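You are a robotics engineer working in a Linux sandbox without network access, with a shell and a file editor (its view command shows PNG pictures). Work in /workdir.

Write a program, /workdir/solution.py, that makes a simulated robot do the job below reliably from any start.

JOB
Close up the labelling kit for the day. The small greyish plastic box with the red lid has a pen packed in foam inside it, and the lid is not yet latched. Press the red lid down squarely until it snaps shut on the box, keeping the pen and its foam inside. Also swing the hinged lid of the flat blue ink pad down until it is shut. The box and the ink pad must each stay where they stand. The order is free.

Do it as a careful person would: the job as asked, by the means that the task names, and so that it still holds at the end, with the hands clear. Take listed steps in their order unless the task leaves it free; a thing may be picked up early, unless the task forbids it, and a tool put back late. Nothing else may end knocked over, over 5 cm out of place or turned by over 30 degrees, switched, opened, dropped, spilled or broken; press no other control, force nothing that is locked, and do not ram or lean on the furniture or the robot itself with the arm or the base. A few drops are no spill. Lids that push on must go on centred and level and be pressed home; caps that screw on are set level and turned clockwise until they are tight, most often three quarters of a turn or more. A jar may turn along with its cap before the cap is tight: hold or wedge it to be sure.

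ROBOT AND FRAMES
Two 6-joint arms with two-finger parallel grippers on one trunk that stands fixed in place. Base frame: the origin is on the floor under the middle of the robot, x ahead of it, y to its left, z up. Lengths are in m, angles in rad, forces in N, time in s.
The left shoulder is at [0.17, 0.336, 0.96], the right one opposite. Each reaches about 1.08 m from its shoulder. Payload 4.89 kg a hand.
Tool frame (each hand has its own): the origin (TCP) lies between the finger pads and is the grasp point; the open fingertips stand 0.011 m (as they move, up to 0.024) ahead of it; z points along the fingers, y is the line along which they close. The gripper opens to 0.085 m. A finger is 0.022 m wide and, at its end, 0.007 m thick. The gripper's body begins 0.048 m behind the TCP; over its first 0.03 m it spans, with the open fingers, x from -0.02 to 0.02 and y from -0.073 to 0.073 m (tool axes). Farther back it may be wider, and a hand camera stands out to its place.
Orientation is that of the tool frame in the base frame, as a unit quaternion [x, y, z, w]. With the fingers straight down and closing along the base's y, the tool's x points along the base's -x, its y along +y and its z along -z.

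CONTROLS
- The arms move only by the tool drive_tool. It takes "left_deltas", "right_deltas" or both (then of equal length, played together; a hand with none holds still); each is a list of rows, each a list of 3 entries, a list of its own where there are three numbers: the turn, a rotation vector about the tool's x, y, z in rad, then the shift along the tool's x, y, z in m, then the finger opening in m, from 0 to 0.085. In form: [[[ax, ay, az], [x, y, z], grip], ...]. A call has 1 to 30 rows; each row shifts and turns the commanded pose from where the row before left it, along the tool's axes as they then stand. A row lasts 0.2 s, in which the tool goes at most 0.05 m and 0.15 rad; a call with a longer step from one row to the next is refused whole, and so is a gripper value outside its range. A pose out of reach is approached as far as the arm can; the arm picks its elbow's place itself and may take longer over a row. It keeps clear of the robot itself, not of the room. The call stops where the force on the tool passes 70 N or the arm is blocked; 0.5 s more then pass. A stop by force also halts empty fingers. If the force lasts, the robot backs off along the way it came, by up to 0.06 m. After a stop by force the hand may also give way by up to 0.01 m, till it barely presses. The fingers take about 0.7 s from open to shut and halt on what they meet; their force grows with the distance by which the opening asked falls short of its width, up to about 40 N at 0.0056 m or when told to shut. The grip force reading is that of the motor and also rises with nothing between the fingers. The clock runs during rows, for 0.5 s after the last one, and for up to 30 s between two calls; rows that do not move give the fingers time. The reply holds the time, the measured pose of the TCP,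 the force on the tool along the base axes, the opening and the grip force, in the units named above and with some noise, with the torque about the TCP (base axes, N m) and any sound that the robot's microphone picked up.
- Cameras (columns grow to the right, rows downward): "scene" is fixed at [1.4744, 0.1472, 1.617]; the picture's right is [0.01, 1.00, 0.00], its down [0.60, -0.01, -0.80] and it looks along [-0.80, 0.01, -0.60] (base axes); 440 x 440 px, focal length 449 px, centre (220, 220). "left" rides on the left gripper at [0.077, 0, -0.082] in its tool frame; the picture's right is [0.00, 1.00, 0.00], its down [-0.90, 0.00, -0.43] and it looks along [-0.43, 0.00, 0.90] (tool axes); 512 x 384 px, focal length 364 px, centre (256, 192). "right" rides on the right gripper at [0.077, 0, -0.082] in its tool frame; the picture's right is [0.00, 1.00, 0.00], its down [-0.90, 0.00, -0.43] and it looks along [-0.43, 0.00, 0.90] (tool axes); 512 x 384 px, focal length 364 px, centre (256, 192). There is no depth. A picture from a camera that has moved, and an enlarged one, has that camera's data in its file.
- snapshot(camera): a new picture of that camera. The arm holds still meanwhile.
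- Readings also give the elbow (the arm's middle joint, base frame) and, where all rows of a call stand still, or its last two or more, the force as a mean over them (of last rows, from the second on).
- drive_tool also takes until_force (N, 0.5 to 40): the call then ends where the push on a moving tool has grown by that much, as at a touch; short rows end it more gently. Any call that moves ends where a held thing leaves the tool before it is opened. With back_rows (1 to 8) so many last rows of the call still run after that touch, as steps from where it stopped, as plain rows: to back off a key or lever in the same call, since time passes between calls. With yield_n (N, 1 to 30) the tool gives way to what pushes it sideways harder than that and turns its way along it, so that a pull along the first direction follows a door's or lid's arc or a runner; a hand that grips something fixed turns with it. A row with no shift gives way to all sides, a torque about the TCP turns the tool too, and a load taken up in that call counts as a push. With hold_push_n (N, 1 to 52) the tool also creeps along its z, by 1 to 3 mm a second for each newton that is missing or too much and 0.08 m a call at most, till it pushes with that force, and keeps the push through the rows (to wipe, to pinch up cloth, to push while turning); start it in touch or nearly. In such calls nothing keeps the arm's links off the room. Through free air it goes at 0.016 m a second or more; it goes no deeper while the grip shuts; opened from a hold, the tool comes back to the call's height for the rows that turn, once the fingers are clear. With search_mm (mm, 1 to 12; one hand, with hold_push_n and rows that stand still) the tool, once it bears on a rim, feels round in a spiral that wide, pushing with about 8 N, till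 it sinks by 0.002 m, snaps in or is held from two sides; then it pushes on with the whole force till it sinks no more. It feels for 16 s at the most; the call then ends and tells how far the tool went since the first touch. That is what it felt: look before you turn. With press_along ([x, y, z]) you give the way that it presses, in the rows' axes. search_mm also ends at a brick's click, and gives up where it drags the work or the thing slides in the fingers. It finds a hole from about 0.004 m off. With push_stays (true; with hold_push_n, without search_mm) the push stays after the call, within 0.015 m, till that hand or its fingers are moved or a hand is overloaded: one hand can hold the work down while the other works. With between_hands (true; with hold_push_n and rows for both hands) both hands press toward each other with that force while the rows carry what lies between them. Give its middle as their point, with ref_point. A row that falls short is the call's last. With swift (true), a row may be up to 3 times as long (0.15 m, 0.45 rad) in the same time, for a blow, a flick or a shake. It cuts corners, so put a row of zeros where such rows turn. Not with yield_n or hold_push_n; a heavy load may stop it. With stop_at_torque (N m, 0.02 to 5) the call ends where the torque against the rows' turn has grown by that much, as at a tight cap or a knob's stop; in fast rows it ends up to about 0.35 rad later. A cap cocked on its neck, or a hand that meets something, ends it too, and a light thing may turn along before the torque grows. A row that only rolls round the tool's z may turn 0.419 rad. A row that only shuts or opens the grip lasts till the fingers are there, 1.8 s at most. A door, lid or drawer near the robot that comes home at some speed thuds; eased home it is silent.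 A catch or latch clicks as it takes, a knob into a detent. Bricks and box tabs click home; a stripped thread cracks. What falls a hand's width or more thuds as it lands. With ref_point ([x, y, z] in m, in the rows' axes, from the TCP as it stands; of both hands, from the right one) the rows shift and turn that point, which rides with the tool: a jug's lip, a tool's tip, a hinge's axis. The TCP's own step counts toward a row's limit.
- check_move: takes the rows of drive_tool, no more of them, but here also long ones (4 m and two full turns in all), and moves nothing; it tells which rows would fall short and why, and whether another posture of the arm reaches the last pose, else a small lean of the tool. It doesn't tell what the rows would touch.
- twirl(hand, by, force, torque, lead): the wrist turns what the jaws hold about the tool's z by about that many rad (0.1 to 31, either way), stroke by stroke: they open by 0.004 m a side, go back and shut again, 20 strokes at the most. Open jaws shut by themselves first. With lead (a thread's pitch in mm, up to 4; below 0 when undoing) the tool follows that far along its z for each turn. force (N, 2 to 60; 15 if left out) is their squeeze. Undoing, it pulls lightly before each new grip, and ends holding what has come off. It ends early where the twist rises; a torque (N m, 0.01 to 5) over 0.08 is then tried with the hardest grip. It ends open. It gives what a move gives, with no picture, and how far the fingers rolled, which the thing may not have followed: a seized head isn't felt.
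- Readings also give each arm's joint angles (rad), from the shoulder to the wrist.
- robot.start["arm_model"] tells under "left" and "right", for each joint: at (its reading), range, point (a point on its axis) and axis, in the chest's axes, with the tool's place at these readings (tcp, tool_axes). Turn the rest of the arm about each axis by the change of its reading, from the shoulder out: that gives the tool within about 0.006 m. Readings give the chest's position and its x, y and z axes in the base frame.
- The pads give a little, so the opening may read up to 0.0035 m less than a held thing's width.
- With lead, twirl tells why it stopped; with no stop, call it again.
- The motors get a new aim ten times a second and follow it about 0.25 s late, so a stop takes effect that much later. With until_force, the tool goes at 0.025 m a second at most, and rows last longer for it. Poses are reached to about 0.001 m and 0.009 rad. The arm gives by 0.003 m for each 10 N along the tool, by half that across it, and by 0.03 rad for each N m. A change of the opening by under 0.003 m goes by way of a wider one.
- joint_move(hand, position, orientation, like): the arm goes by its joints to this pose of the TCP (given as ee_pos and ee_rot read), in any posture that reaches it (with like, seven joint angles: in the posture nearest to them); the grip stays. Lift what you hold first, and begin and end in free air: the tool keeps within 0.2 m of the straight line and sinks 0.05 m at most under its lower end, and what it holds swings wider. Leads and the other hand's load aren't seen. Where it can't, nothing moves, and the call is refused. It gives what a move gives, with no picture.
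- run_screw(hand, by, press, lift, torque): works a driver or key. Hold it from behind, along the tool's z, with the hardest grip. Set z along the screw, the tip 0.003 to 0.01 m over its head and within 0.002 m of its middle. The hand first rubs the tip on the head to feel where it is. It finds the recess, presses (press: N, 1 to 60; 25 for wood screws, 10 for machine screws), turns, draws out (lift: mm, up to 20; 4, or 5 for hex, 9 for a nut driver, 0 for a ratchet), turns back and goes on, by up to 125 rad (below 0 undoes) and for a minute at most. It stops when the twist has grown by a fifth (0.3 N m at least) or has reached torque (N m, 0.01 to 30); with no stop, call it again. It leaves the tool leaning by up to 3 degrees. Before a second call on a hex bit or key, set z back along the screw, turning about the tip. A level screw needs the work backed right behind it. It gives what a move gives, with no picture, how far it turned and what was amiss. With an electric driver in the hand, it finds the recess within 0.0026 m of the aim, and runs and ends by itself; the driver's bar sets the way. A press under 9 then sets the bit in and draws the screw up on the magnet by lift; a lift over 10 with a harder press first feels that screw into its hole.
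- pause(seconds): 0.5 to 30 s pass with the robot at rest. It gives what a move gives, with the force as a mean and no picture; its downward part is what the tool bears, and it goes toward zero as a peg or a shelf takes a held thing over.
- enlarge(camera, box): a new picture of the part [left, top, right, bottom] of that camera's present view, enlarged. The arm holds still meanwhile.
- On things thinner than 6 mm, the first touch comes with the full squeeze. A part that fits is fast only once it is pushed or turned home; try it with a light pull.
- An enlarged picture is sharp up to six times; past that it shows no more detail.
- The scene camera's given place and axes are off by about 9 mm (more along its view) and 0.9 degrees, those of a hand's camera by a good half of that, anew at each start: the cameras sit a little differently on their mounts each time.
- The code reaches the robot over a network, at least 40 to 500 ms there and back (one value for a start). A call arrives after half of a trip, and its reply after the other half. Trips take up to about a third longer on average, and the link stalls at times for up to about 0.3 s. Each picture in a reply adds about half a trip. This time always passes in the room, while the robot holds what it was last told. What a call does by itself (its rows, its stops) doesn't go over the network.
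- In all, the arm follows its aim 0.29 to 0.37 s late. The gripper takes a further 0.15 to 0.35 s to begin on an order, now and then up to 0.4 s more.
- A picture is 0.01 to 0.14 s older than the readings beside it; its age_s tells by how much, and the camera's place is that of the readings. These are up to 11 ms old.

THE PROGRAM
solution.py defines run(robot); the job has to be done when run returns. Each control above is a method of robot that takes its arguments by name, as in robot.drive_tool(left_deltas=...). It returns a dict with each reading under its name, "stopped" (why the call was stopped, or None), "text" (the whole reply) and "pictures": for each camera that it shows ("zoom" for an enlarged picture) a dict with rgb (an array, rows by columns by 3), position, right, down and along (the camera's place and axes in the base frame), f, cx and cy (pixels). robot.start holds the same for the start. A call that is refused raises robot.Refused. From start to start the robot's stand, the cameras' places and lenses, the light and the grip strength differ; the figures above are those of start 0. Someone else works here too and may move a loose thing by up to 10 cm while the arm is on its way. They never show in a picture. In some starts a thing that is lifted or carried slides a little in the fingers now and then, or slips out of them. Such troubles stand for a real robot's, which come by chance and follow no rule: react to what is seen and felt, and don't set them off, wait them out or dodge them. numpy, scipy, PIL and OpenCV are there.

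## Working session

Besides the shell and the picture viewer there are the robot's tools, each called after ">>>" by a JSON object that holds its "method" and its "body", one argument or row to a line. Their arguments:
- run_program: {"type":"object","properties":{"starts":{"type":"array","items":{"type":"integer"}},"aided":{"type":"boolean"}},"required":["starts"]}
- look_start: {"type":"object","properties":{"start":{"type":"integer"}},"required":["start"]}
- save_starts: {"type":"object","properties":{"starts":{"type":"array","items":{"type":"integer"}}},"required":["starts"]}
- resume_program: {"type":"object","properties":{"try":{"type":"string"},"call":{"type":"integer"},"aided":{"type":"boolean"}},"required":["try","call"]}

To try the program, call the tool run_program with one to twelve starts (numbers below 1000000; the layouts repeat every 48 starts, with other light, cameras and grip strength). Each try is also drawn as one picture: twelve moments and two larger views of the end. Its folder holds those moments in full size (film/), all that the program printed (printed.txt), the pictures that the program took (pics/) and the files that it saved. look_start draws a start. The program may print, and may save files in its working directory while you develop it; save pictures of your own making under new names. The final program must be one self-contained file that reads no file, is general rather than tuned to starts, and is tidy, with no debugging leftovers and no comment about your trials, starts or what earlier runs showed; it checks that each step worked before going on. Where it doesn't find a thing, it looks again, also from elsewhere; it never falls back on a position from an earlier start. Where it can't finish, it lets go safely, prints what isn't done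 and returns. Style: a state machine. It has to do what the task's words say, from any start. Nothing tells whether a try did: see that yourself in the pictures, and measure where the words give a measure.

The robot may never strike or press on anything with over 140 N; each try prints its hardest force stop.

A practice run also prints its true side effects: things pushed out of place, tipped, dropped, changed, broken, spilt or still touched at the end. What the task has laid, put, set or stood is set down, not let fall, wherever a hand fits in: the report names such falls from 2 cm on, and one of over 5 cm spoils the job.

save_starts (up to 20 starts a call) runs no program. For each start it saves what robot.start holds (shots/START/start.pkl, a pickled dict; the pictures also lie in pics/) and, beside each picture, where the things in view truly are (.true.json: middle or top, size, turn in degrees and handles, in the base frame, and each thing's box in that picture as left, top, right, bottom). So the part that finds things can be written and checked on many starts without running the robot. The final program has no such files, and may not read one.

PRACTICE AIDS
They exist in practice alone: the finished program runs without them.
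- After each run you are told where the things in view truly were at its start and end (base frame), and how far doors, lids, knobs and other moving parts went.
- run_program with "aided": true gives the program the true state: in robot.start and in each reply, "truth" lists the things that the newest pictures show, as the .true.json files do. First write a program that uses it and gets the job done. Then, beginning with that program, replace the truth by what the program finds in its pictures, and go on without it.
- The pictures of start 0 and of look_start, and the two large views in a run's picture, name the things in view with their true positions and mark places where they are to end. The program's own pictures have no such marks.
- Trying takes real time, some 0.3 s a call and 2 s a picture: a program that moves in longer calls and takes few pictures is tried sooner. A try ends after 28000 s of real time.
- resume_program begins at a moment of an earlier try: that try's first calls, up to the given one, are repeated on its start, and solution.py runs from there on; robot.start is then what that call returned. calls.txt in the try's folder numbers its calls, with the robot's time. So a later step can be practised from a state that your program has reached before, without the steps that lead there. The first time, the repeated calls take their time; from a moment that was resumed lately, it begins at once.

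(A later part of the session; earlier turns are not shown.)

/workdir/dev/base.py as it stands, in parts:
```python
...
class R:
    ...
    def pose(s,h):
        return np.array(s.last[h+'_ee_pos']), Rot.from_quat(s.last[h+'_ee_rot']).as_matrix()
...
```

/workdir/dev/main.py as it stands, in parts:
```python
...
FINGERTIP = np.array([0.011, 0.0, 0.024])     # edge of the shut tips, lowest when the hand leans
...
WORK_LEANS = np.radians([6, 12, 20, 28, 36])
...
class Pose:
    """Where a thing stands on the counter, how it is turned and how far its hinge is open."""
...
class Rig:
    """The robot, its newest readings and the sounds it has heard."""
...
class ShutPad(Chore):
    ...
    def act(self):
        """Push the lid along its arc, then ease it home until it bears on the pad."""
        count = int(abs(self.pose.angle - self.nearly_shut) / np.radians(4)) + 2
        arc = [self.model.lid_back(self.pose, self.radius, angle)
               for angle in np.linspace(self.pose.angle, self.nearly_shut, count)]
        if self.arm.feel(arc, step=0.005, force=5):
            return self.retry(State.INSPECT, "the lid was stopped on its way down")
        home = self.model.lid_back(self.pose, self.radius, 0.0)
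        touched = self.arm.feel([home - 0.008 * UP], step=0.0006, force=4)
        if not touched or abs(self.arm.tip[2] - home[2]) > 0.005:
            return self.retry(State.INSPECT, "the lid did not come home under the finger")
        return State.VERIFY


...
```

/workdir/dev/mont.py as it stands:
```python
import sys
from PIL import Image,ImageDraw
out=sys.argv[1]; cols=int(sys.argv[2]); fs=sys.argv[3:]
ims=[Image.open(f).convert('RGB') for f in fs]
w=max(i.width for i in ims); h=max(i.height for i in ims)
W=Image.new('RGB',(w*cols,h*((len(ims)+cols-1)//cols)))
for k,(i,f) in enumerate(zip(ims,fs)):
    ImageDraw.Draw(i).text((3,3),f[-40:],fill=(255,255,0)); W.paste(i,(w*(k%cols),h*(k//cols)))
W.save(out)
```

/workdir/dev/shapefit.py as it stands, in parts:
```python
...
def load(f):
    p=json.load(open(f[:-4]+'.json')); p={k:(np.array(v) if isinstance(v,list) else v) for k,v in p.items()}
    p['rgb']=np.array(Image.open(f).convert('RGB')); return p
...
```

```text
   see left tru [920. 150. 900.] err [-8.1  2.9 -2.1] yaw -0.3/0 ang 0.0/0 ov 0.99 e 0.28
   see left tru [920. 150. 900.] err [-6.3  5.8 -3.7] yaw -0.1/0 ang 0.0/0 ov 0.98 e 0.40
   see left tru [920. 150. 900.] err [-4.   8.2 -2.3] yaw -0.1/0 ang 0.0/0 ov 0.96 e 0.27
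   JOINT box tru [920. 150. 900.] err [-1.3  2.7  0.7] yaw 0.0/0 ang -0.0/0 ov 0.96 e 0.31 mount [-4.   8.9  3.4  9.4  7.9 -2.7]
18.3 box approach
   see left tru [920. 150. 900.] err [-0.   1.7  1.8] yaw -0.2/0 ang 0.0/0 ov 0.99 e 0.40
21.6 box act
   drive 25.7 left [918.8 152.2 964.1] [-0.3, -0.2, 1.5] ['until_force'] stopped in row 15 (left hand): the force on the tool changed by as muc snap 
   drive 28.1 left [918.6 152.3 963.6] [0.9, -0.6, 11.2] ['hold_push_n', 'press_along']   
28.1 box verify
   see left tru [921. 149. 900.] err [-0.9  2.5  0.9] yaw 0.1/0 ang 0.0/0 ov 0.95 e 0.42
Done: the red lid is latched on the box.
32.4 ink pad search
   see scene tru [ 860. -170.  900.] err [-7.7  1.6  8.4] yaw 0.1/-0 ang 104.8/105.1 ov 0.92 e 0.40
36.3 ink pad inspect
   see right tru [ 860. -170.  900.] err [ 7.6  6.4 -5.1] yaw -0.8/-0 ang 102.5/105.1 ov 0.97 e 0.30
   see right tru [ 860. -170.  900.] err [ 3.5 10.8 -4.5] yaw -0.9/-0 ang 104.7/105.1 ov 0.98 e 0.30
   see right tru [ 860. -170.  900.] err [9.3 7.  0.3] yaw -0.8/-0 ang 103.5/105.1 ov 0.97 e 0.39
   see right tru [ 860. -170.  900.] err [11.2  2.4 -4.1] yaw -1.2/-0 ang 102.3/105.1 ov 0.97 e 0.26
   JOINT ink pad tru [ 860. -170.  900.] err [1.2 0.5 3.2] yaw 0.5/-0 ang 102.5/105.1 ov 0.97 e 0.44 mount [ -6.5  -2.2 -11.6  -9.2  10.6 -20.8]
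49.9 ink pad approach
   see right tru [ 860. -170.  900.] err [ 0.9 -1.   2.1] yaw 0.3/-0 ang 104.4/105.1 ov 0.95 e 0.42
   drive 56.9 right [ 899.9 -170.2  965.2] [-0.2, 0.0, 0.0] ['until_force']   
   see right tru [ 860. -170.  900.] err [ 1.1 -1.5  2.4] yaw 1.2/-0 ang 105.0/105.1 ov 0.97 e 0.30
56.9 ink pad act
   drive 64.1 right [ 805.9 -169.6  927.8] [0.2, -0.6, 0.4] ['until_force']   
   drive 69.8 right [ 804.1 -170.1  915.4] [-0.9, -0.1, 1.2] ['until_force'] stopped in row 25 (right hand): the force on the tool changed by as mu thud 
69.8 ink pad verify
   see right tru [ 860. -170.  900.] err [-75.4   0.3   3.2] yaw -179.4/-0 ang -0.6/-0.0 ov 0.98 e 0.31
Done: the ink pad is shut.

start 7: the program ran to its end; ended at 71 s after 51 calls; force stops 0; side effects: none; picture: runs/013_start7/film.png
truly, at the start (base frame, m): food box middle [0.82, 0.1, 0.931], turned -90.0 degrees; ink pad lid middle [0.776, -0.22, 0.943], turned to 105.1 degrees (shut 0.0, open 180.0); lid middle [0.819, 0.1, 0.959], turned -90.0 degrees; ink pad middle [0.724, -0.22, 0.907], turned -90.0 degrees; pen middle [0.82, 0.1, 0.911], turned -90.0 degrees
truly, at the end (base frame, m): food box middle [0.819, 0.1, 0.931], turned -90.0 degrees; ink pad lid middle [0.722, -0.22, 0.914], turned to -0.0 degrees (shut 0.0, open 180.0); ink pad middle [0.724, -0.22, 0.907], turned -90.0 degrees
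truly, parts that move: ink pad lid turns from 0 (shut) to 180 (open) degrees: 105.1 at the start, -0 to 105.1 on the way, -0 at the end; kitchen scale tare button slides from 0 (shut) to 2 (open) mm: -0 at the start, -0 to -0 on the way, -0 at the end; right stock cupboard door turns from 0 (shut) to 108 (open) degrees: 0 at the start, 0 to 0 on the way, 0 at the end

   see scene tru [820. 100. 900.] err [  4.9  -7.2 -12. ] yaw 0.6/0 ang 0.0/0 ov 0.97 e 0.32
5.0 box inspect
   see left tru [820. 100. 900.] err [ 0.  -5.  -8.8] yaw -0.6/0 ang 0.0/0 ov 0.98 e 0.28
   see left tru [820. 100. 900.] err [ 3.7 -2.7 -9. ] yaw -0.6/0 ang 0.0/0 ov 0.98 e 0.27
   see left tru [820. 100. 900.] err [ 3.8 -6.1 -6.1] yaw -1.3/0 ang 0.0/0 ov 0.97 e 0.36
   see left tru [820. 100. 900.] err [-2.5 -6.2 -8.3] yaw -0.5/0 ang 0.0/0 ov 0.95 e 0.46
   JOINT box tru [820. 100. 900.] err [-3.2 -0.4  0.6] yaw 0.1/0 ang -0.0/0 ov 0.96 e 0.40 mount [ 3.1  1.7 -9.9 -7.2  1.6 -8.6]
16.2 box approach
   see left tru [820. 100. 900.] err [-2.5  0.3  1.2] yaw -0.3/0 ang 0.0/0 ov 0.99 e 0.55
18.9 box act
   drive 22.6 left [816.8  99.7 964.1] [-0.2, -0.2, 2.1] ['until_force'] stopped in row 14 (left hand): the force on the tool changed by as muc snap 
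   drive 24.9 left [816.6  99.9 963.7] [-0.2, 0.2, 12.2] ['hold_push_n', 'press_along']   
24.9 box verify
   see left tru [819. 100. 900.] err [-1.9 -0.8  0.8] yaw 0.1/0 ang 0.0/0 ov 0.96 e 0.33
Done: the red lid is latched on the box.
28.9 ink pad search
   see scene tru [ 760. -220.  900.] err [8.1 7.6 2. ] yaw 1.3/-0 ang 105.0/105.1 ov 0.93 e 0.25
32.2 ink pad inspect
   see right tru [ 760. -220.  900.] err [11.7  2.6 -6. ] yaw -0.3/-0 ang 102.4/105.1 ov 0.97 e 0.25
   see right tru [ 760. -220.  900.] err [ 8.8  9.3 -5.4] yaw -1.0/-0 ang 104.0/105.1 ov 0.98 e 0.25
   see right tru [ 760. -220.  900.] err [14.1  3.2 -0.3] yaw -0.7/-0 ang 102.3/105.1 ov 0.97 e 0.32
   see right tru [ 760. -220.  900.] err [12.9 -3.  -4.2] yaw -0.8/-0 ang 102.4/105.1 ov 0.97 e 0.24
   JOINT ink pad tru [ 760. -220.  900.] err [ 1.4 -0.8  1.7] yaw 0.0/-0 ang 102.6/105.1 ov 0.97 e 0.44 mount [ -3.9  -3.1 -13.3  -4.5  11.7  -8.1]
43.9 ink pad approach
   see right tru [ 760. -220.  900.] err [ 0.1 -1.4  1. ] yaw -0.1/-0 ang 104.6/105.1 ov 0.96 e 0.35
   drive 49.8 right [ 796.3 -220.   965. ] [-0.2, 0.3, 0.1] ['until_force']   
   see right tru [ 760. -220.  900.] err [-0.2 -1.4  0.6] yaw -0.2/-0 ang 104.8/105.1 ov 0.97 e 0.50
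49.8 ink pad act
   drive 56.7 right [ 707.5 -220.1  924.5] [-0.3, -0.6, 0.3] ['until_force']   
   drive 61.0 right [ 704.3 -220.8  915.3] [0.2, 0.5, -0.4] ['until_force'] stopped in row 19 (right hand): the force on the tool changed by as mu thud 
61.0 ink pad verify
   see right tru [ 760. -220.  900.] err [-74.8  -0.1   1.7] yaw 180.0/-0 ang -0.9/-0.0 ov 0.97 e 0.36
Done: the ink pad is shut.

start 9: the program ran to its end; ended at 70 s after 51 calls; force stops 0; side effects: none; picture: runs/013_start9/film.png
truly, at the start (base frame, m): food box middle [0.87, 0.15, 0.931], turned -90.0 degrees; ink pad lid middle [0.826, -0.17, 0.943], turned to 105.1 degrees (shut 0.0, open 180.0); lid middle [0.869, 0.15, 0.959], turned -90.0 degrees; ink pad middle [0.774, -0.17, 0.907], turned -90.0 degrees
truly, at the end (base frame, m): food box middle [0.87, 0.149, 0.931], turned -90.0 degrees; ink pad lid middle [0.772, -0.17, 0.914], turned to -0.0 degrees (shut 0.0, open 180.0)
truly, parts that move: ink pad lid turns from 0 (shut) to 180 (open) degrees: 105.1 at the start, -0 to 105.1 on the way, -0 at the end; kitchen scale tare button slides from 0 (shut) to 2 (open) mm: -0 at the start, -0 to -0 on the way, -0 at the end; right stock cupboard door turns from 0 (shut) to 108 (open) degrees: 0 at the start, 0 to 0 on the way, 0 at the end
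 see scene tru [870. 150. 900.] err [-5.7 -5.8 -5.7] yaw -1.2/0 ang 0.0/0 ov 0.98 e 0.27
4.1 box inspect
   see left tru [870. 150. 900.] err [  6.6  -5.5 -11.9] yaw 0.4/0 ang 0.0/0 ov 0.99 e 0.24
   see left tru [870. 150. 900.] err [  8.7   0.2 -10.2] yaw 0.3/0 ang 0.0/0 ov 0.98 e 0.28
   see left tru [870. 150. 900.] err [10.6 -6.5 -6.2] yaw 0.8/0 ang 0.0/0 ov 0.98 e 0.34
   see left tru [870. 150. 900.] err [  4.  -10.8 -10.1] yaw 0.5/0 ang 0.0/0 ov 0.96 e 0.25
   JOINT box tru [870. 150. 900.] err [-2.3 -1.4  0.8] yaw 0.2/0 ang 0.0/0 ov 0.96 e 0.27 mount [  1.1   4.6 -15.7   5.8  -0.9   2.3]
15.4 box approach
   see left tru [870. 150. 900.] err [-1.4 -2.2  1.4] yaw 0.0/0 ang 0.0/0 ov 0.99 e 0.38
18.0 box act
   drive 21.8 left [867.5 148.4 964.2] [0.2, 0.1, 1.1] ['until_force'] stopped in row 15 (left hand): the force on the tool changed by as muc snap 
   drive 24.1 left [867.1 148.7 963.6] [-1.6, 2.4, 15.4] ['hold_push_n', 'press_along']   
24.1 box verify
   see left tru [870. 149. 900.] err [-2.  -1.4  0.9] yaw 0.8/0 ang 0.0/0 ov 0.96 e 0.26
Done: the red lid is latched on the box.
28.3 ink pad search
   see scene tru [ 810. -170.  900.] err [-14.    4.4   7.9] yaw 0.0/-0 ang 105.0/105.1 ov 0.94 e 0.22
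31.6 ink pad inspect
   see right tru [ 810. -170.  900.] err [ 3.1  3.7 -7.1] yaw 0.4/-0 ang 102.8/105.1 ov 0.98 e 0.19
   see right tru [ 810. -170.  900.] err [ 0.6  5.4 -6.9] yaw -0.1/-0 ang 104.7/105.1 ov 0.98 e 0.27
   see right tru [ 810. -170.  900.] err [ 6.3  5.  -5. ] yaw 0.4/-0 ang 104.5/105.1 ov 0.97 e 0.34
   see right tru [ 810. -170.  900.] err [ 6.   2.8 -6.2] yaw -0.0/-0 ang 102.5/105.1 ov 0.97 e 0.30
   JOINT ink pad tru [ 810. -170.  900.] err [ 1.5 -0.2  0.6] yaw 1.1/-0 ang 103.4/105.1 ov 0.97 e 0.43 mount [ -7.    1.6  -7.5  -7.   12.5 -12.5]
43.5 ink pad approach
   see right tru [ 810. -170.  900.] err [-0.9 -3.3  0.5] yaw 0.7/-0 ang 105.1/105.1 ov 0.96 e 0.31
   drive 49.4 right [ 850.5 -169.1  962.6] [0.1, -0.1, 0.8] ['until_force']   
   see right tru [ 810. -170.  900.] err [-0.7 -4.1  0.1] yaw 0.6/-0 ang 104.9/105.1 ov 0.95 e 0.59
49.4 ink pad act
   drive 56.3 right [ 755.8 -171.3  923.1] [-0.3, 0.4, 0.2] ['until_force']   
   drive 60.7 right [ 755.8 -171.   915.5] [-0.5, 0.2, 1.1] ['until_force'] stopped in row 19 (right hand): the force on the tool changed by as mu  
60.7 ink pad verify
   see right tru [ 810. -170.  900.] err [-74.9  -1.3   0.6] yaw -178.7/-0 ang -0.7/-0.0 ov 0.98 e 0.30
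Done: the ink pad is shut.

start 14: the program ran to its end; ended at 85 s after 51 calls; force stops 0; side effects: none; picture: runs/013_start14/film.png
truly, at the start (base frame, m): food box middle [0.87, 0.2, 0.931], turned -90.0 degrees; ink pad lid middle [0.826, -0.12, 0.943], turned to 105.1 degrees (shut 0.0, open 180.0); lid middle [0.869, 0.2, 0.959], turned -90.0 degrees; ink pad middle [0.774, -0.12, 0.907], turned -90.0 degrees; sponge middle [0.93, 0.165, 0.917]
truly, at the end (base frame, m): food box middle [0.871, 0.199, 0.931], turned -90.0 degrees; ink pad lid middle [0.772, -0.12, 0.914], turned to -0.0 degrees (shut 0.0, open 180.0)
truly, parts that move: ink pad lid turns from 0 (shut) to 180 (open) degrees: 105.1 at the start, -0 to 105.1 on the way, -0 at the end; kitchen scale tare button slides from 0 (shut) to 2 (open) mm: -0 at the start, -0 to -0 on the way, -0 at the end
0.0 box search
   see scene tru [870. 200. 900.] err [-20.7  -3.8   5.2] yaw -0.2/0 ang 0.0/0 ov 0.98 e 0.28
4.6 box inspect
   see left tru [870. 200. 900.] err [ 7.6 -1.6 -3.8] yaw -0.5/0 ang 0.0/0 ov 0.99 e 0.32
   see left tru [870. 200. 900.] err [ 8.3  2.5 -1.7] yaw -0.9/0 ang 0.0/0 ov 0.98 e 0.33
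   see left tru [870. 200. 900.] err [ 8.  -2.1 -0.6] yaw -0.3/0 ang 0.0/0 ov 0.97 e 0.66
   see left tru [870. 200. 900.] err [ 5.  -5.2 -3.3] yaw 0.0/0 ang 0.0/0 ov 0.97 e 0.39
   JOINT box tru [870. 200. 900.] err [1.1 2.3 0.2] yaw -0.1/0 ang -0.0/0 ov 0.96 e 0.33 mount [  5.8   2.8  -8.3  15.   -9.5 -11.8]
18.9 box approach
   see left tru [870. 200. 900.] err [1.9 3.2 1. ] yaw -0.2/0 ang -0.0/0 ov 0.99 e 0.43
22.5 box act
   drive 26.9 left [870.8 202.2 963.9] [1.0, 0.2, 3.3] ['until_force'] stopped in row 15 (left hand): the force on the tool changed by as muc snap 
   drive 29.5 left [871.4 202.1 963.2] [-0.6, -0.6, 12.4] ['hold_push_n', 'press_along']   
29.5 box verify
   see left tru [871. 199. 900.] err [1.5 2.7 0.3] yaw -0.1/0 ang 0.0/0 ov 0.95 e 0.25
Done: the red lid is latched on the box.
34.4 ink pad search
   see scene tru [ 810. -120.  900.] err [-26.8  -7.1   5.2] yaw -1.0/-0 ang 106.2/105.1 ov 0.93 e 0.43
38.1 ink pad inspect
   see right tru [ 810. -120.  900.] err [1.7 7.3 6.6] yaw 0.5/-0 ang 103.7/105.1 ov 0.98 e 0.28
   see right tru [ 810. -120.  900.] err [-2.7  5.4  7.4] yaw 0.1/-0 ang 103.9/105.1 ov 0.97 e 0.23
   see right tru [ 810. -120.  900.] err [-1.3  5.7  8. ] yaw 0.4/-0 ang 102.1/105.1 ov 0.98 e 0.32
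   see right tru [ 810. -120.  900.] err [3.  6.4 8.4] yaw 0.3/-0 ang 103.7/105.1 ov 0.98 e 0.26
   JOINT ink pad tru [ 810. -120.  900.] err [1.3 0.7 2.3] yaw 0.4/-0 ang 103.4/105.1 ov 0.97 e 0.37 mount [-5.6 -4.5  2.1  2.8 -0.7 -1.2]
53.2 ink pad approach
   see right tru [ 810. -120.  900.] err [-0.3 -0.7  2. ] yaw 0.3/-0 ang 105.4/105.1 ov 0.96 e 0.34
   drive 60.7 right [ 851.  -118.7  964.4] [-0.3, -0.7, 0.5] ['until_force']   
   see right tru [ 810. -120.  900.] err [-0.  -0.8  1.2] yaw 0.3/-0 ang 105.3/105.1 ov 0.97 e 0.37
60.7 ink pad act
   drive 68.5 right [ 754.7 -120.   925. ] [0.2, -0.5, -0.5] ['until_force']   
   drive 73.6 right [ 755.  -119.8  915.4] [-0.5, 0.2, 1.6] ['until_force'] stopped in row 21 (right hand): the force on the tool changed by as mu  
73.6 ink pad verify
   see right tru [ 810. -120.  900.] err [-75.    0.6   2.3] yaw 180.4/-0 ang -0.6/-0.0 ov 0.98 e 0.23
Done: the ink pad is shut.

start 21: the program ran to its end; ended at 81 s after 51 calls; force stops 0; side effects: none; picture: runs/013_start21/film.png
truly, at the start (base frame, m): food box middle [0.87, 0.15, 0.931], turned -90.0 degrees; ink pad lid middle [0.826, -0.17, 0.943], turned to 105.1 degrees (shut 0.0, open 180.0); lid middle [0.869, 0.15, 0.959], turned -90.0 degrees; pen middle [0.87, 0.15, 0.911], turned -90.0 degrees
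truly, at the end (base frame, m): food box middle [0.87, 0.149, 0.931], turned -90.0 degrees; ink pad lid middle [0.772, -0.17, 0.914], turned to -0.0 degrees (shut 0.0, open 180.0)
truly, parts that move: ink pad lid turns from 0 (shut) to 180 (open) degrees: 105.1 at the start, -0 to 105.1 on the way, -0 at the end; kitchen scale tare button slides from 0 (shut) to 2 (open) mm: -0 at the start, -0 to -0 on the way, -0 at the end
0.0 box search
   see scene tru [870. 150. 900.] err [ 8.8 -8.  -6.5] yaw 0.6/0 ang 0.0/0 ov 0.98 e 0.25
4.9 box inspect
   see left tru [870. 150. 900.] err [-1.5  0.7 -5.9] yaw 0.2/0 ang 0.0/0 ov 0.99 e 0.29
   see left tru [870. 150. 900.] err [-2.  -0.1 -6. ] yaw 0.2/0 ang 0.0/0 ov 0.99 e 0.30
   see left tru [870. 150. 900.] err [ 1.   0.2 -5.7] yaw 0.6/0 ang 0.0/0 ov 0.98 e 0.41
   see left tru [870. 150. 900.] err [ 0.8  0.9 -5.9] yaw 0.4/0 ang 0.0/0 ov 0.96 e 0.25
   JOINT box tru [870. 150. 900.] err [ 0.2 -1.9  1.9] yaw 0.1/0 ang 0.0/0 ov 0.96 e 0.29 mount [-1.2 10.  -3.3  8.5 -3.3 -0.5]
18.4 box approach
   see left tru [870. 150. 900.] err [ 1.4 -2.4  2.1] yaw 0.1/0 ang 0.0/0 ov 0.99 e 0.29
21.7 box act
   drive 25.9 left [870.1 148.8 964.3] [0.7, -0.7, 1.2] ['until_force'] stopped in row 15 (left hand): the force on the tool changed by as muc snap 
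   drive 28.4 left [869.7 149.  963.8] [-0.1, 0.3, 10.9] ['hold_push_n', 'press_along']   
28.4 box verify
   see left tru [870. 149. 900.] err [ 0.7 -2.   2. ] yaw 0.2/0 ang 0.0/0 ov 0.96 e 0.31
Done: the red lid is latched on the box.
33.0 ink pad search
   see scene tru [ 810. -170.  900.] err [15.4 -8.4 -3.2] yaw 0.2/-0 ang 104.8/105.1 ov 0.90 e 0.40
36.9 ink pad inspect
   see right tru [ 810. -170.  900.] err [ 0.1 -4.2  3.6] yaw 0.2/-0 ang 103.0/105.1 ov 0.97 e 0.30
   see right tru [ 810. -170.  900.] err [ 2.9 -3.4  1.6] yaw -0.4/-0 ang 104.6/105.1 ov 0.97 e 0.28
   see right tru [ 810. -170.  900.] err [-0.  -4.3  2.5] yaw -0.2/-0 ang 101.6/105.1 ov 0.98 e 0.27
   see right tru [ 810. -170.  900.] err [-1.9 -2.3  3.9] yaw -0.3/-0 ang 101.8/105.1 ov 0.97 e 0.27
   JOINT ink pad tru [ 810. -170.  900.] err [ 2.  -0.5  2.9] yaw -0.6/-0 ang 102.9/105.1 ov 0.97 e 0.36 mount [ 2.1 -0.3  2.7 -5.5  1.8  6.3]
50.8 ink pad approach
   see right tru [ 810. -170.  900.] err [1.7 0.2 2.4] yaw -0.5/-0 ang 104.9/105.1 ov 0.96 e 0.27
   drive 57.5 right [ 851.9 -168.4  964.4] [0.0, 0.1, -0.1] ['until_force']   
   see right tru [ 810. -170.  900.] err [1.1 0.5 1.9] yaw -0.6/-0 ang 105.2/105.1 ov 0.97 e 0.32
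57.5 ink pad act
   drive 65.1 right [ 756.7 -170.7  924.9] [0.2, 0.0, 0.2] ['until_force']   
   drive 70.3 right [ 756.3 -169.9  915.2] [0.4, -1.1, 0.3] ['until_force'] stopped in row 22 (right hand): the force on the tool changed by as mu  
70.3 ink pad verify
   see right tru [ 810. -170.  900.] err [-74.4   0.9   2.9] yaw -180.7/-0 ang -1.1/-0.0 ov 0.98 e 0.28
Done: the ink pad is shut.

start 26: the program ran to its end; ended at 70 s after 51 calls; force stops 0; side effects: none; picture: runs/013_start26/film.png
truly, at the start (base frame, m): food box middle [0.87, 0.15, 0.931], turned -90.0 degrees; ink pad lid middle [0.826, -0.17, 0.943], turned to 105.1 degrees (shut 0.0, open 180.0); lid middle [0.869, 0.15, 0.959], turned -90.0 degrees; ink pad middle [0.774, -0.17, 0.907], turned -90.0 degrees
truly, at the end (base frame, m): food box middle [0.87, 0.149, 0.931], turned -90.0 degrees; ink pad lid middle [0.772, -0.17, 0.914], turned to -0.0 degrees (shut 0.0, open 180.0)
truly, parts that move: ink pad lid turns from 0 (shut) to 180 (open) degrees: 105.1 at the start, -0 to 105.1 on the way, -0 at the end; kitchen scale tare button slides from 0 (shut) to 2 (open) mm: -0 at the start, -0 to -0 on the way, -0 at the end; right stock cupboard door turns from 0 (shut) to 108 (open) degrees: 0 at the start, 0 to 0 on the way, 0 at the end
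 search
   see scene tru [870. 150. 900.] err [-6.8 -2.9 -8.2] yaw 0.8/0 ang 0.0/0 ov 0.96 e 0.24
4.1 box inspect
   see left tru [870. 150. 900.] err [ 3.8 -4.9 -9.4] yaw -0.3/0 ang 0.0/0 ov 0.98 e 0.27
   see left tru [870. 150. 900.] err [ 6.9 -0.1 -8.2] yaw -0.4/0 ang 0.0/0 ov 0.98 e 0.29
   see left tru [870. 150. 900.] err [ 7.5 -5.9 -4.9] yaw -0.6/0 ang 0.0/0 ov 0.98 e 0.33
   see left tru [870. 150. 900.] err [ 0.4 -8.6 -8.6] yaw -0.0/0 ang 0.0/0 ov 0.97 e 0.28
   JOINT box tru [870. 150. 900.] err [-3.2  0.9  1.3] yaw 0.0/0 ang -0.0/0 ov 0.97 e 0.38 mount [  5.    2.9 -13.5   1.7  -4.2  -6.3]
15.1 box approach
   see left tru [870. 150. 900.] err [-2.   1.4  1.9] yaw -0.1/0 ang 0.0/0 ov 0.99 e 0.42
17.7 box act
   drive 21.4 left [865.8 152.7 963.5] [0.0, 0.4, 1.2] ['until_force'] stopped in row 15 (left hand): the force on the tool changed by as muc  
   drive 23.7 left [866.2 152.2 962.8] [-1.2, 0.8, 11.2] ['hold_push_n', 'press_along']  snap 
23.7 box verify
   see left tru [870. 149. 900.] err [-2.2  1.   1.3] yaw -0.2/0 ang -0.0/0 ov 0.96 e 0.29
Done: the red lid is latched on the box.
27.9 ink pad search
   see scene tru [ 810. -170.  900.] err [-1.4 -6.8 -7.3] yaw 0.9/-0 ang 105.3/105.1 ov 0.91 e 0.40
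31.2 ink pad inspect
   see right tru [ 810. -170.  900.] err [-0.5 -6.1 -5.4] yaw -0.1/-0 ang 104.4/105.1 ov 0.97 e 0.31
   see right tru [ 810. -170.  900.] err [ 3.1 -4.4 -5.7] yaw -0.6/-0 ang 104.7/105.1 ov 0.98 e 0.33
   see right tru [ 810. -170.  900.] err [ 3.1 -5.3 -5.8] yaw -0.2/-0 ang 104.9/105.1 ov 0.98 e 0.37
   see right tru [ 810. -170.  900.] err [-2.8 -3.9 -4.9] yaw -0.4/-0 ang 103.0/105.1 ov 0.97 e 0.35
   JOINT ink pad tru [ 810. -170.  900.] err [0.6 0.2 2.1] yaw 0.0/-0 ang 104.0/105.1 ov 0.97 e 0.42 mount [ 0.5  4.5 -2.7 -9.5 15.5 -1.3]
42.8 ink pad approach
   see right tru [ 810. -170.  900.] err [-1.  -0.9  2.1] yaw -0.1/-0 ang 104.4/105.1 ov 0.96 e 0.32
   drive 48.5 right [ 853.  -170.3  965.2] [-0.4, -0.3, -1.6] ['until_force']   
   see right tru [ 810. -170.  900.] err [-1.1 -1.5  2.2] yaw 0.1/-0 ang 104.6/105.1 ov 0.96 e 0.13
48.5 ink pad act
   drive 55.5 right [ 754.5 -170.   924. ] [0.0, -0.2, 0.7] ['until_force']   
   drive 60.5 right [ 753.8 -169.5  915.2] [0.4, 1.4, 1.1] ['until_force'] stopped in row 22 (right hand): the force on the tool changed by as mu  
60.5 ink pad verify
   see right tru [ 810. -170.  900.] err [-76.   -0.2   2.1] yaw -179.7/-0 ang -1.0/-0.0 ov 0.98 e 0.32
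Done: the ink pad is shut.

start 33: the program ran to its end; ended at 69 s after 51 calls; force stops 0; side effects: none; picture: runs/013_start33/film.png
truly, at the start (base frame, m): food box middle [0.82, 0.15, 0.931], turned -90.0 degrees; ink pad lid middle [0.776, -0.17, 0.943], turned to 105.1 degrees (shut 0.0, open 180.0); ink pad middle [0.724, -0.17, 0.907], turned -90.0 degrees
truly, at the end (base frame, m): food box middle [0.82, 0.149, 0.931], turned -90.0 degrees; ink pad lid middle [0.721, -0.17, 0.914], turned to -0.0 degrees (shut 0.0, open 180.0)
truly, parts that move: ink pad lid turns from 0 (shut) to 180 (open) degrees: 105.1 at the start, -0 to 105.1 on the way, -0 at the end; kitchen scale tare button slides from 0 (shut) to 2 (open) mm: -0 at the start, -0 to -0 on the way, -0 at the end; right stock cupboard door turns from 0 (shut) to 108 (open) degrees: 0 at the start, 0 to 0 on the way, 0 at the end
0.0 box search
   see scene tru [820. 150. 900.] err [-0.3  8.2 -8.5] yaw 0.4/0 ang 0.0/0 ov 0.96 e 0.41
4.2 box inspect
   see left tru [820. 150. 900.] err [ 3.3  0.  -3.1] yaw 0.9/0 ang 0.0/0 ov 0.99 e 0.22
   see left tru [820. 150. 900.] err [ 4.3  2.9 -2.9] yaw 0.7/0 ang 0.0/0 ov 0.98 e 0.38
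   see left tru [820. 150. 900.] err [ 4.1 -0.8 -0.7] yaw 1.7/0 ang 0.0/0 ov 0.98 e 0.45
   see left tru [820. 150. 900.] err [ 2.3 -2.8 -2.8] yaw 1.2/0 ang 0.0/0 ov 0.96 e 0.37
   JOINT box tru [820. 150. 900.] err [-0.9  1.9  0.8] yaw 0.4/0 ang 0.0/0 ov 0.95 e 0.43 mount [-0.9  4.3 -6.6 13.6  2.7  6.2]
14.7 box approach
   see left tru [820. 150. 900.] err [0.1 2.2 1.5] yaw 0.1/0 ang 0.0/0 ov 0.99 e 0.44
17.2 box act
   drive 20.7 left [819.5 151.5 963.7] [0.4, 0.2, 1.4] ['until_force'] stopped in row 14 (left hand): the force on the tool changed by as muc  
   drive 23.0 left [819.4 151.7 962.9] [0.3, 0.6, 11.6] ['hold_push_n', 'press_along']  snap 
23.0 box verify
   see left tru [820. 149. 900.] err [0.3 2.2 1. ] yaw 0.2/0 ang 0.0/0 ov 0.96 e 0.30
Done: the red lid is latched on the box.
27.1 ink pad search
   see scene tru [ 760. -170.  900.] err [-73.8   1.1  -5.5] yaw -180.1/-0 ang 7.1/105.1 ov 0.90 e 0.36
30.4 ink pad inspect
   see right tru [ 760. -170.  900.] err [ 3.3  4.8 -8.7] yaw 0.5/-0 ang 103.6/105.1 ov 0.98 e 0.14
   see right tru [ 760. -170.  900.] err [ 0.7  6.9 -8.9] yaw -0.1/-0 ang 104.3/105.1 ov 0.97 e 0.26
   see right tru [ 760. -170.  900.] err [ 7.   6.2 -5.8] yaw 0.3/-0 ang 103.5/105.1 ov 0.97 e 0.30
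   see right tru [ 760. -170.  900.] err [ 6.   3.4 -7.4] yaw 0.1/-0 ang 102.3/105.1 ov 0.97 e 0.30
   JOINT ink pad tru [ 760. -170.  900.] err [1.  0.1 2.4] yaw 0.6/-0 ang 103.5/105.1 ov 0.97 e 0.42 mount [-8.1  6.8 -9.6  3.8 13.5 -2.1]
41.6 ink pad approach
   see right tru [ 760. -170.  900.] err [-0.2 -2.5  2.2] yaw 0.3/-0 ang 105.1/105.1 ov 0.96 e 0.35
   drive 47.3 right [ 799.4 -169.3  963.2] [-0.3, 1.1, 0.6] ['until_force']   
   see right tru [ 760. -170.  900.] err [-0.1 -3.2  1.9] yaw 0.3/-0 ang 105.2/105.1 ov 0.96 e 0.40
47.3 ink pad act
   drive 54.1 right [ 706.7 -170.1  926.3] [0.0, -0.1, -0.3] ['until_force']   
   drive 59.0 right [ 703.7 -170.   915.3] [0.3, -0.3, 1.5] ['until_force'] stopped in row 22 (right hand): the force on the tool changed by as mu thud 
59.0 ink pad verify
   see right tru [ 759. -170.  900.] err [-75.1  -0.4   2.4] yaw -179.1/-0 ang -0.8/-0.0 ov 0.98 e 0.29
Done: the ink pad is shut.

start 40: the program ran to its end; ended at 82 s after 53 calls; force stops 0; side effects: none; picture: runs/013_start40/film.png
truly, at the start (base frame, m): food box middle [0.92, 0.15, 0.931], turned -90.0 degrees; ink pad lid middle [0.876, -0.17, 0.943], turned to 105.1 degrees (shut 0.0, open 180.0); ink pad middle [0.824, -0.17, 0.907], turned -90.0 degrees
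truly, at the end (base frame, m): food box middle [0.92, 0.15, 0.931], turned -90.0 degrees; ink pad lid middle [0.821, -0.17, 0.914], turned to -0.0 degrees (shut 0.0, open 180.0)
truly, parts that move: ink pad lid turns from 0 (shut) to 180 (open) degrees: 105.1 at the start, -0 to 105.1 on the way, -0 at the end; kitchen scale tare button slides from 0 (shut) to 2 (open) mm: -0 at the start, -0 to -0 on the way, -0 at the end; right stock cupboard door turns from 0 (shut) to 108 (open) degrees: 0 at the start, 0 to 0 on the way, 0 at the end
ch
   see scene tru [920. 150. 900.] err [-11.8   1.8 -17.8] yaw -0.5/0 ang 0.0/0 ov 0.97 e 0.38
4.7 box inspect
   see left tru [920. 150. 900.] err [-6.7  5.1  1.9] yaw -0.5/0 ang 0.0/0 ov 0.99 e 0.31
   see left tru [920. 150. 900.] err [-9.   0.2  0.9] yaw -0.6/0 ang 0.0/0 ov 0.98 e 0.31
   see left tru [920. 150. 900.] err [-6.9  4.9 -2. ] yaw -0.5/0 ang 0.0/0 ov 0.98 e 0.49
   see left tru [920. 150. 900.] err [-3.   9.5  1.3] yaw -0.4/0 ang 0.0/0 ov 0.96 e 0.28
   JOINT box tru [920. 150. 900.] err [ 1.3 -0.6  0.8] yaw -0.1/0 ang 0.0/0 ov 0.97 e 0.33 mount [-2.2  8.1  7.8  8.7 -1.6 -7.7]
18.4 box approach
   see left tru [920. 150. 900.] err [ 2.1 -0.6  1.8] yaw -0.3/0 ang 0.0/0 ov 0.99 e 0.44
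21.9 box act
   drive 26.4 left [921.4 148.7 963.5] [-0.1, -0.3, 0.9] ['until_force'] stopped in row 16 (left hand): the force on the tool changed by as muc  
   drive 28.9 left [921.2 148.8 963. ] [-2.1, 1.6, 16.0] ['hold_push_n', 'press_along']  snap 
28.9 box verify
   see left tru [920. 150. 900.] err [ 1.4 -1.   1. ] yaw -0.3/0 ang 0.0/0 ov 0.96 e 0.39
Done: the red lid is latched on the box.
33.3 ink pad search
   see scene tru [ 860. -170.  900.] err [-13.3  12.7  -9.8] yaw 0.8/-0 ang 104.4/105.1 ov 0.91 e 0.34
37.2 ink pad inspect
   see right tru [ 860. -170.  900.] err [-3.8  1.5  9.5] yaw -0.0/-0 ang 104.3/105.1 ov 0.98 e 0.30
   see right tru [ 860. -170.  900.] err [-4.6 -0.8  7.8] yaw -0.5/-0 ang 104.4/105.1 ov 0.98 e 0.23
   see right tru [ 860. -170.  900.] err [-6.3  0.8  6.9] yaw -0.2/-0 ang 100.6/105.1 ov 0.99 e 0.26
   see right tru [ 860. -170.  900.] err [-2.9  5.2  9.1] yaw -0.3/-0 ang 101.5/105.1 ov 0.97 e 0.26
   JOINT ink pad tru [ 860. -170.  900.] err [1.6 0.2 2.5] yaw 0.3/-0 ang 102.3/105.1 ov 0.97 e 0.49 mount [-4.  -3.4  8.3 -3.9  3.  -8.5]
51.5 ink pad approach
   see right tru [ 860. -170.  900.] err [ 0.7 -0.2  1. ] yaw 0.3/-0 ang 104.7/105.1 ov 0.95 e 0.36
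   drive 58.4 right [ 899.6 -168.7  966.1] [0.3, 0.2, -0.2] ['until_force']   
   see right tru [ 860. -170.  900.] err [ 1.1 -0.6  1.7] yaw 1.1/-0 ang 104.9/105.1 ov 0.96 e 0.34
58.4 ink pad act
   drive 65.8 right [ 807.4 -168.6  925.8] [-0.1, 0.5, 0.0] ['until_force']   
   drive 71.7 right [ 805.2 -170.5  915.1] [-0.2, -0.9, 0.7] ['until_force'] stopped in row 26 (right hand): the force on the tool changed by as mu thud 
71.7 ink pad verify
   see right tru [ 859. -170.  900.] err [-74.5  -0.    2.5] yaw -179.7/-0 ang -1.0/-0.0 ov 0.98 e 0.26
Done: the ink pad is shut.

start 47: the program ran to its end; ended at 76 s after 53 calls; force stops 0; side effects: none; picture: runs/013_start47/film.png
truly, at the start (base frame, m): food box middle [0.92, 0.15, 0.931], turned -90.0 degrees; ink pad lid middle [0.876, -0.17, 0.943], turned to 105.1 degrees (shut 0.0, open 180.0); ink pad middle [0.824, -0.17, 0.907], turned -90.0 degrees
truly, at the end (base frame, m): food box middle [0.921, 0.149, 0.931], turned -90.0 degrees; ink pad lid middle [0.822, -0.17, 0.914], turned to -0.0 degrees (shut 0.0, open 180.0)
truly, parts that move: ink pad lid turns from 0 (shut) to 180 (open) degrees: 105.1 at the start, -0 to 105.1 on the way, -0 at the end; kitchen scale tare button slides from 0 (shut) to 2 (open) mm: -0 at the start, -0 to -0 on the way, -0 at the end; right stock cupboard door turns from 0 (shut) to 108 (open) degrees: 0 at the start, 0 to 0 on the way, 0 at the end
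box search
   see scene tru [920. 150. 900.] err [ 6.7 -7.6 14.6] yaw -0.1/0 ang 0.0/0 ov 0.95 e 0.30
4.8 box inspect
   see left tru [920. 150. 900.] err [-5.4 -3.3  1. ] yaw 0.0/0 ang 0.0/0 ov 0.99 e 0.28
   see left tru [920. 150. 900.] err [-4.1 -5.9 -0.1] yaw 0.2/0 ang 0.0/0 ov 0.98 e 0.25
   see left tru [920. 150. 900.] err [-4.8 -3.5 -1.3] yaw 0.1/0 ang 0.0/0 ov 0.98 e 0.28
   see left tru [920. 150. 900.] err [-4.7 -0.5  0. ] yaw 0.0/0 ang 0.0/0 ov 0.96 e 0.26
   JOINT box tru [920. 150. 900.] err [-0.3 -2.9  0.6] yaw 0.4/0 ang 0.0/0 ov 0.97 e 0.28 mount [ 2.2  3.   3.5  0.2  0.2 -4.5]
17.0 box approach
   see left tru [920. 150. 900.] err [ 0.3 -3.3  1.3] yaw 0.1/0 ang 0.0/0 ov 0.99 e 0.41
19.9 box act
   drive 23.8 left [920.7 147.6 964.2] [0.5, -0.9, 2.3] ['until_force'] stopped in row 15 (left hand): the force on the tool changed by as muc snap 
   drive 26.2 left [920.5 147.9 963.7] [1.5, -0.3, 11.6] ['hold_push_n', 'press_along']   
26.2 box verify
   see left tru [921. 149. 900.] err [ 0.1 -2.9  0.8] yaw 0.5/0 ang 0.0/0 ov 0.95 e 0.28
Done: the red lid is latched on the box.
30.4 ink pad search
   see scene tru [ 860. -170.  900.] err [  8.  -15.1  16.1] yaw 0.9/-0 ang 106.5/105.1 ov 0.91 e 0.32
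34.1 ink pad inspect
   see right tru [ 860. -170.  900.] err [ 12.6   4.  -10.5] yaw 0.6/-0 ang 104.1/105.1 ov 0.97 e 0.26
   see right tru [ 860. -170.  900.] err [ 9.2 11.7 -9.1] yaw 0.2/-0 ang 105.1/105.1 ov 0.97 e 0.26
   see right tru [ 860. -170.  900.] err [16.1  5.5 -2.7] yaw 0.8/-0 ang 104.9/105.1 ov 0.97 e 0.35
   see right tru [ 860. -170.  900.] err [14.8 -1.7 -7.7] yaw 0.3/-0 ang 102.7/105.1 ov 0.98 e 0.29
   JOINT ink pad tru [ 860. -170.  900.] err [ 1.7 -0.4  3.4] yaw 0.9/-0 ang 103.8/105.1 ov 0.96 e 0.38 mount [ -6.   -1.5 -18.  -11.7  14.9  -4.5]
46.9 ink pad approach
   see right tru [ 860. -170.  900.] err [ 0.  -3.2  3.2] yaw 0.7/-0 ang 104.6/105.1 ov 0.96 e 0.27
   drive 53.2 right [ 903.5 -168.7  964.8] [0.2, -0.6, -0.2] ['until_force']   
   see right tru [ 860. -170.  900.] err [-0.6 -3.7  2.8] yaw 0.4/-0 ang 104.4/105.1 ov 0.97 e 0.40
53.2 ink pad act
   drive 60.5 right [ 805.6 -170.7  927. ] [-0.2, 0.1, 0.8] ['until_force']   
   drive 66.0 right [ 804.  -171.   915.4] [-0.6, 0.3, 0.6] ['until_force'] stopped in row 25 (right hand): the force on the tool changed by as mu  
66.0 ink pad verify
   see right tru [ 860. -170.  900.] err [-75.3  -1.7   3.4] yaw 181.1/-0 ang -0.9/-0.0 ov 0.97 e 0.31
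Done: the ink pad is shut.
```

```bash
cd /workdir && python3 - <<'E'
import json,glob,collections
seen=collections.Counter()
for s in range(48):
    T={}
    for f in glob.glob(f'shots/{s}/pics/*.true.json'):
        d=json.load(open(f))
        items=d if isinstance(d,list) else d.get('things',d)
        for t in items: T[t['name']]=t
    for k in T: seen[k]+=1
    if 'sponge' in T or 'pen' in T:
        print(s,T.get('food box',{}).get('centre'),{k:(T[k].get('centre'),T[k].get('size'),T[k].get('yaw')) for k in T if k in('sponge','pen')})
print(seen)
print(T)
E
ls runs/013_start47/pics
```

```text
2 [0.87, 0.2, 0.931] {'pen': ([0.87, 0.2, 0.911], [0.142, 0.012, 0.01], -90.0)}
7 [0.82, 0.1, 0.931] {'pen': ([0.82, 0.1, 0.911], [0.142, 0.012, 0.01], -90.0)}
8 [0.87, 0.2, 0.931] {'pen': ([0.87, 0.2, 0.911], [0.142, 0.012, 0.01], -90.0), 'sponge': ([0.93, 0.165, 0.917], None, None)}
13 [0.82, 0.1, 0.931] {'pen': ([0.82, 0.1, 0.911], [0.142, 0.012, 0.01], -90.0), 'sponge': ([0.88, 0.065, 0.917], None, None)}
14 [0.87, 0.2, 0.931] {'sponge': ([0.93, 0.165, 0.917], None, None)}
17 [0.92, 0.15, 0.931] {'pen': ([0.92, 0.15, 0.911], [0.142, 0.012, 0.01], -90.0)}
19 [0.82, 0.1, 0.931] {'pen': ([0.82, 0.1, 0.911], [0.142, 0.012, 0.01], -90.0)}
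21 [0.87, 0.15, 0.931] {'pen': ([0.87, 0.15, 0.911], [0.142, 0.012, 0.01], -90.0)}
22 [0.82, 0.15, 0.931] {'pen': ([0.82, 0.15, 0.911], [0.142, 0.012, 0.01], -90.0), 'sponge': ([0.88, 0.115, 0.917], None, None)}
28 [0.92, 0.15, 0.931] {'pen': ([0.92, 0.15, 0.911], [0.142, 0.012, 0.01], -90.0)}
29 [0.87, 0.15, 0.931] {'pen': ([0.87, 0.15, 0.911], [0.142, 0.012, 0.01], -90.0)}
30 [0.82, 0.15, 0.931] {'pen': ([0.82, 0.15, 0.911], [0.142, 0.012, 0.01], -90.0), 'sponge': ([0.88, 0.115, 0.917], None, None)}
35 [0.82, 0.15, 0.931] {'pen': ([0.82, 0.15, 0.911], [0.142, 0.012, 0.01], -90.0), 'sponge': ([0.88, 0.115, 0.917], None, None)}
37 [0.82, 0.15, 0.931] {'pen': ([0.82, 0.15, 0.911], [0.142, 0.012, 0.01], -90.0), 'sponge': ([0.88, 0.115, 0.917], None, None)}
39 [0.82, 0.15, 0.931] {'pen': ([0.82, 0.15, 0.911], [0.142, 0.012, 0.01], -90.0)}
Counter({'ink pad lid': 48, 'food box': 47, 'ink pad': 39, 'lid': 25, 'pen': 14, 'sponge': 7, 'kitchen scale tare button': 2})
{'food box': {'name': 'food box', 'centre': [0.92, 0.15, 0.931], 'size': [0.162, 0.09, 0.061], 'yaw': -90.0, 'tilt': 1, 'foot_top_z': [0.9, 0.962]}, 'ink pad lid': {'name': 'ink pad lid', 'centre': [0.876, -0.17, 0.943], 'handles': [[0.882, -0.17, 0.978]], 'moves': 'turns', 'axis': [0.0, 1.0, 0.0], 'pivot': [0.86, -0.17, 0.908], 'now': 105.1, 'shut_open': [0.0, 180.0]}, 'ink pad': {'name': 'ink pad', 'centre': [0.824, -0.17, 0.907], 'size': [0.108, 0.076, 0.014], 'yaw': -90.0, 'tilt': 0, 'foot_top_z': [0.9, 0.914]}}
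000_left.json
000_left.png
000_right.json
000_right.png
000_scene.json
000_scene.png
003_scene.json
003_scene.png
006_left.json
006_left.png
010_left.json
010_left.png
013_left.json
013_left.png
017_left.json
017_left.png
021_left.json
021_left.png
029_left.json
029_left.png
031_scene.json
031_scene.png
034_right.json
034_right.png
038_right.json
038_right.png
041_right.json
041_right.png
045_right.json
045_right.png
049_right.json
049_right.png
052_right.json
052_right.png
060_right.json
060_right.png
```

```bash
cd /workdir && r=runs/013_start47/pics; python3 dev/mont.py dev/m.png 3 $r/006_left.png $r/010_left.png $r/013_left.png $r/017_left.png $r/021_left.png $r/029_left.png; cat runs/013_start47/calls.txt | cut -c1-160
```

```text
1 2.4 s drive_tool
2 4.8 s drive_tool
3 4.9 s snapshot
4 5.1 s check_move
5 8.8 s drive_tool
6 8.9 s snapshot
7 9.1 s check_move
8 11.4 s drive_tool
9 11.5 s snapshot
10 11.7 s check_move
11 14.2 s drive_tool
12 14.3 s snapshot
13 14.5 s check_move
14 17.0 s drive_tool
15 17.1 s snapshot
16 17.4 s check_move
17 17.5 s check_move
18 19.9 s drive_tool
19 20.0 s snapshot
20 23.8 s drive_tool
21 26.2 s drive_tool
22 27.9 s drive_tool
23 28.0 s check_move
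24 30.4 s drive_tool
25 30.5 s snapshot
26 34.1 s drive_tool
27 34.2 s snapshot
28 34.7 s check_move
29 38.0 s drive_tool
30 38.1 s snapshot
31 38.5 s check_move
32 40.8 s drive_tool
33 40.9 s snapshot
34 41.4 s check_move
35 43.8 s drive_tool
36 43.9 s snapshot
37 44.4 s check_move
38 46.9 s drive_tool
39 47.0 s snapshot
40 47.4 s check_move
41 47.5 s check_move
42 49.8 s drive_tool
43 49.9 s snapshot
44 53.2 s drive_tool
45 53.3 s snapshot
46 60.5 s drive_tool
47 66.0 s drive_tool
48 67.8 s drive_tool
49 67.9 s check_move
50 70.8 s drive_tool
51 70.9 s snapshot
52 72.8 s drive_tool
53 75.9 s drive_tool
```

View /workdir/dev/m.png

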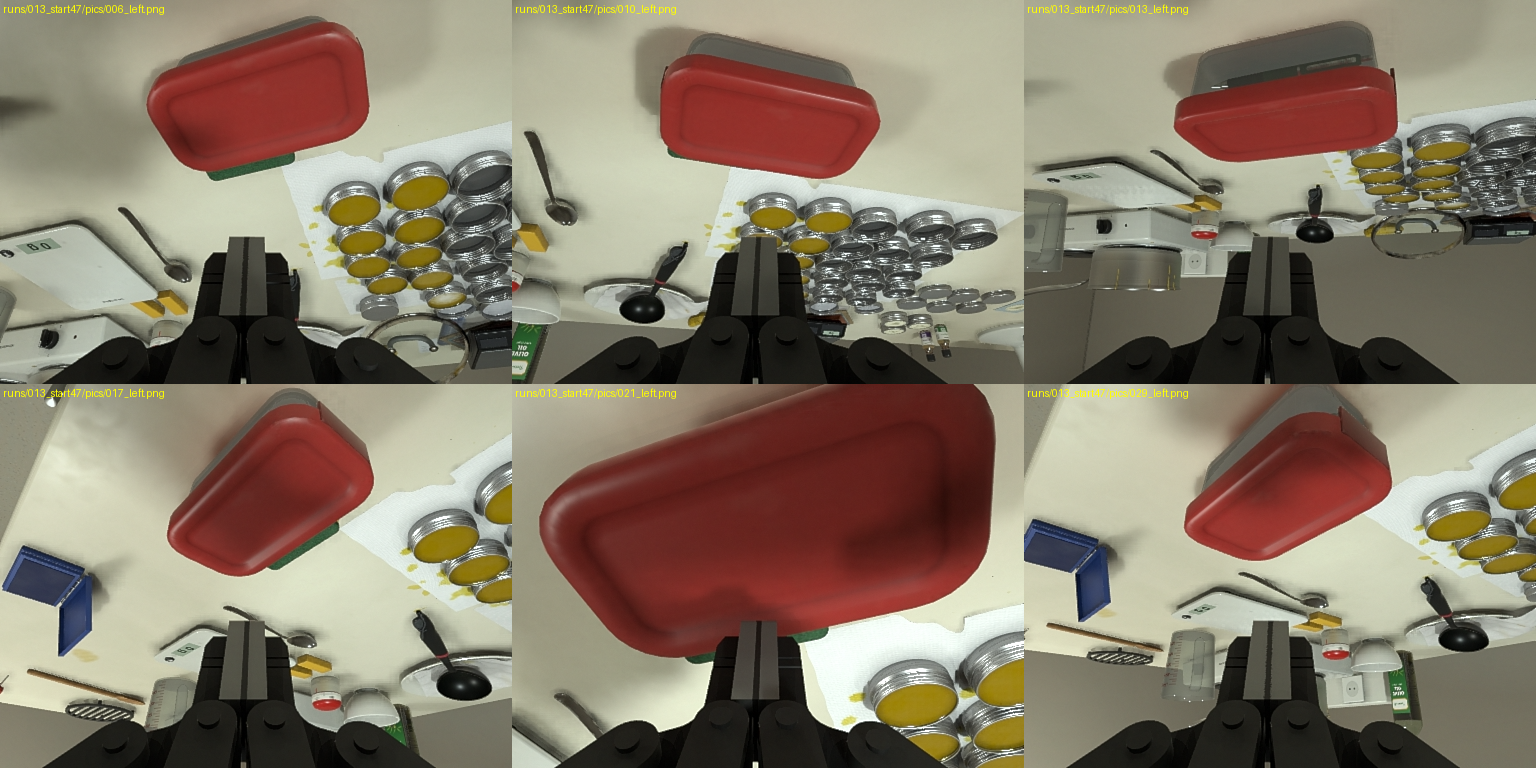

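```bash
cd /workdir && sed -i 's/step=0.0006, force=4/step=0.0003, force=4/' dev/main.py && cat > dev/fault.py <<'E'

# ---- practice faults
_run0=run
def run(robot):
    global WORK_LEANS, locate
    rng=np.random.default_rng(int(np.asarray(robot.start['pictures']['scene']['rgb']).sum()))
    mode=MODES[rng.integers(len(MODES))]
    print('MODE',mode)
    def spoil(name,lo,hi):
        f=getattr(Chore,name)
        def g(self):
            s=f(self)
            if not getattr(self,'_sp'+name,False):
                setattr(self,'_sp'+name,True)
                a=rng.uniform(0,2*np.pi); r=rng.uniform(lo,hi); dy=rng.uniform(-.3,.3)
                d=r*np.array([np.cos(a),np.sin(a),0])
                self.pose=Pose(self.pose.place+d,self.pose.yaw+dy,self.pose.angle)
                print('   SPOILT after',name,d*1000,round(np.degrees(dy)))
            return s
        setattr(Chore,name,g)
    if mode=='search': spoil('search',.1,.1)
    if mode=='inspect': spoil('inspect',.06,.1)
    if mode=='small': spoil('inspect',.008,.04)
    if mode=='blind':
        l0=locate
        locate=lambda m,p,c,*a,**k: None if c=='scene' else l0(m,p,c,*a,**k)
    if mode.startswith('lean'): WORK_LEANS=np.radians([int(mode[4:])])
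    _run0(robot)
E
cat > dev/log2.py <<'E'

# ---- brief practice logging
np.set_printoptions(suppress=True, precision=1, linewidth=200)
_locate=locate
def locate(model,picture,camera,*a,**k):
    m=_locate(model,picture,camera,*a,**k)
    print('   see',camera,None if m is None else f"{np.round(m.pose.place*1000)} y{np.degrees(m.pose.yaw):.0f} a{np.degrees(m.pose.angle):.0f} ov {m.overlap:.2f} e {m.error:.2f}")
    return m
_drive=Rig.drive
def _d(self,**k):
    ok=_drive(self,**k); o=self.readings; h='left' if 'left_deltas' in k else 'right'
    if not ok or o.get('heard') or 'out of reach' in o['text']:
        tip=np.array(o[h+'_ee_pos'])+Rotation.from_quat(o[h+'_ee_rot']).as_matrix()@FINGERTIP
        print('   drive',o['time_s'],h,tip*1000,(o['stopped'] or '')[:50],o.get('heard',''),'OUT OF REACH' if 'out of reach' in o['text'] else '')
    return ok
Rig.drive=_d
def _wrap(cls,name):
    f=getattr(cls,name)
    def g(self):
        print(self.rig.readings['time_s'],name); return f(self)
    setattr(cls,name,g)
for _n in('search','inspect','approach','verify'): _wrap(Chore,_n)
_wrap(LatchBox,'act'); _wrap(ShutPad,'act')
E
(cat dev/main.py dev/log2.py dev/fault.py; echo "MODES=['search','inspect','inspect','small']") > solution.py; python3 -c "import solution"
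```

```text
(no output)
```

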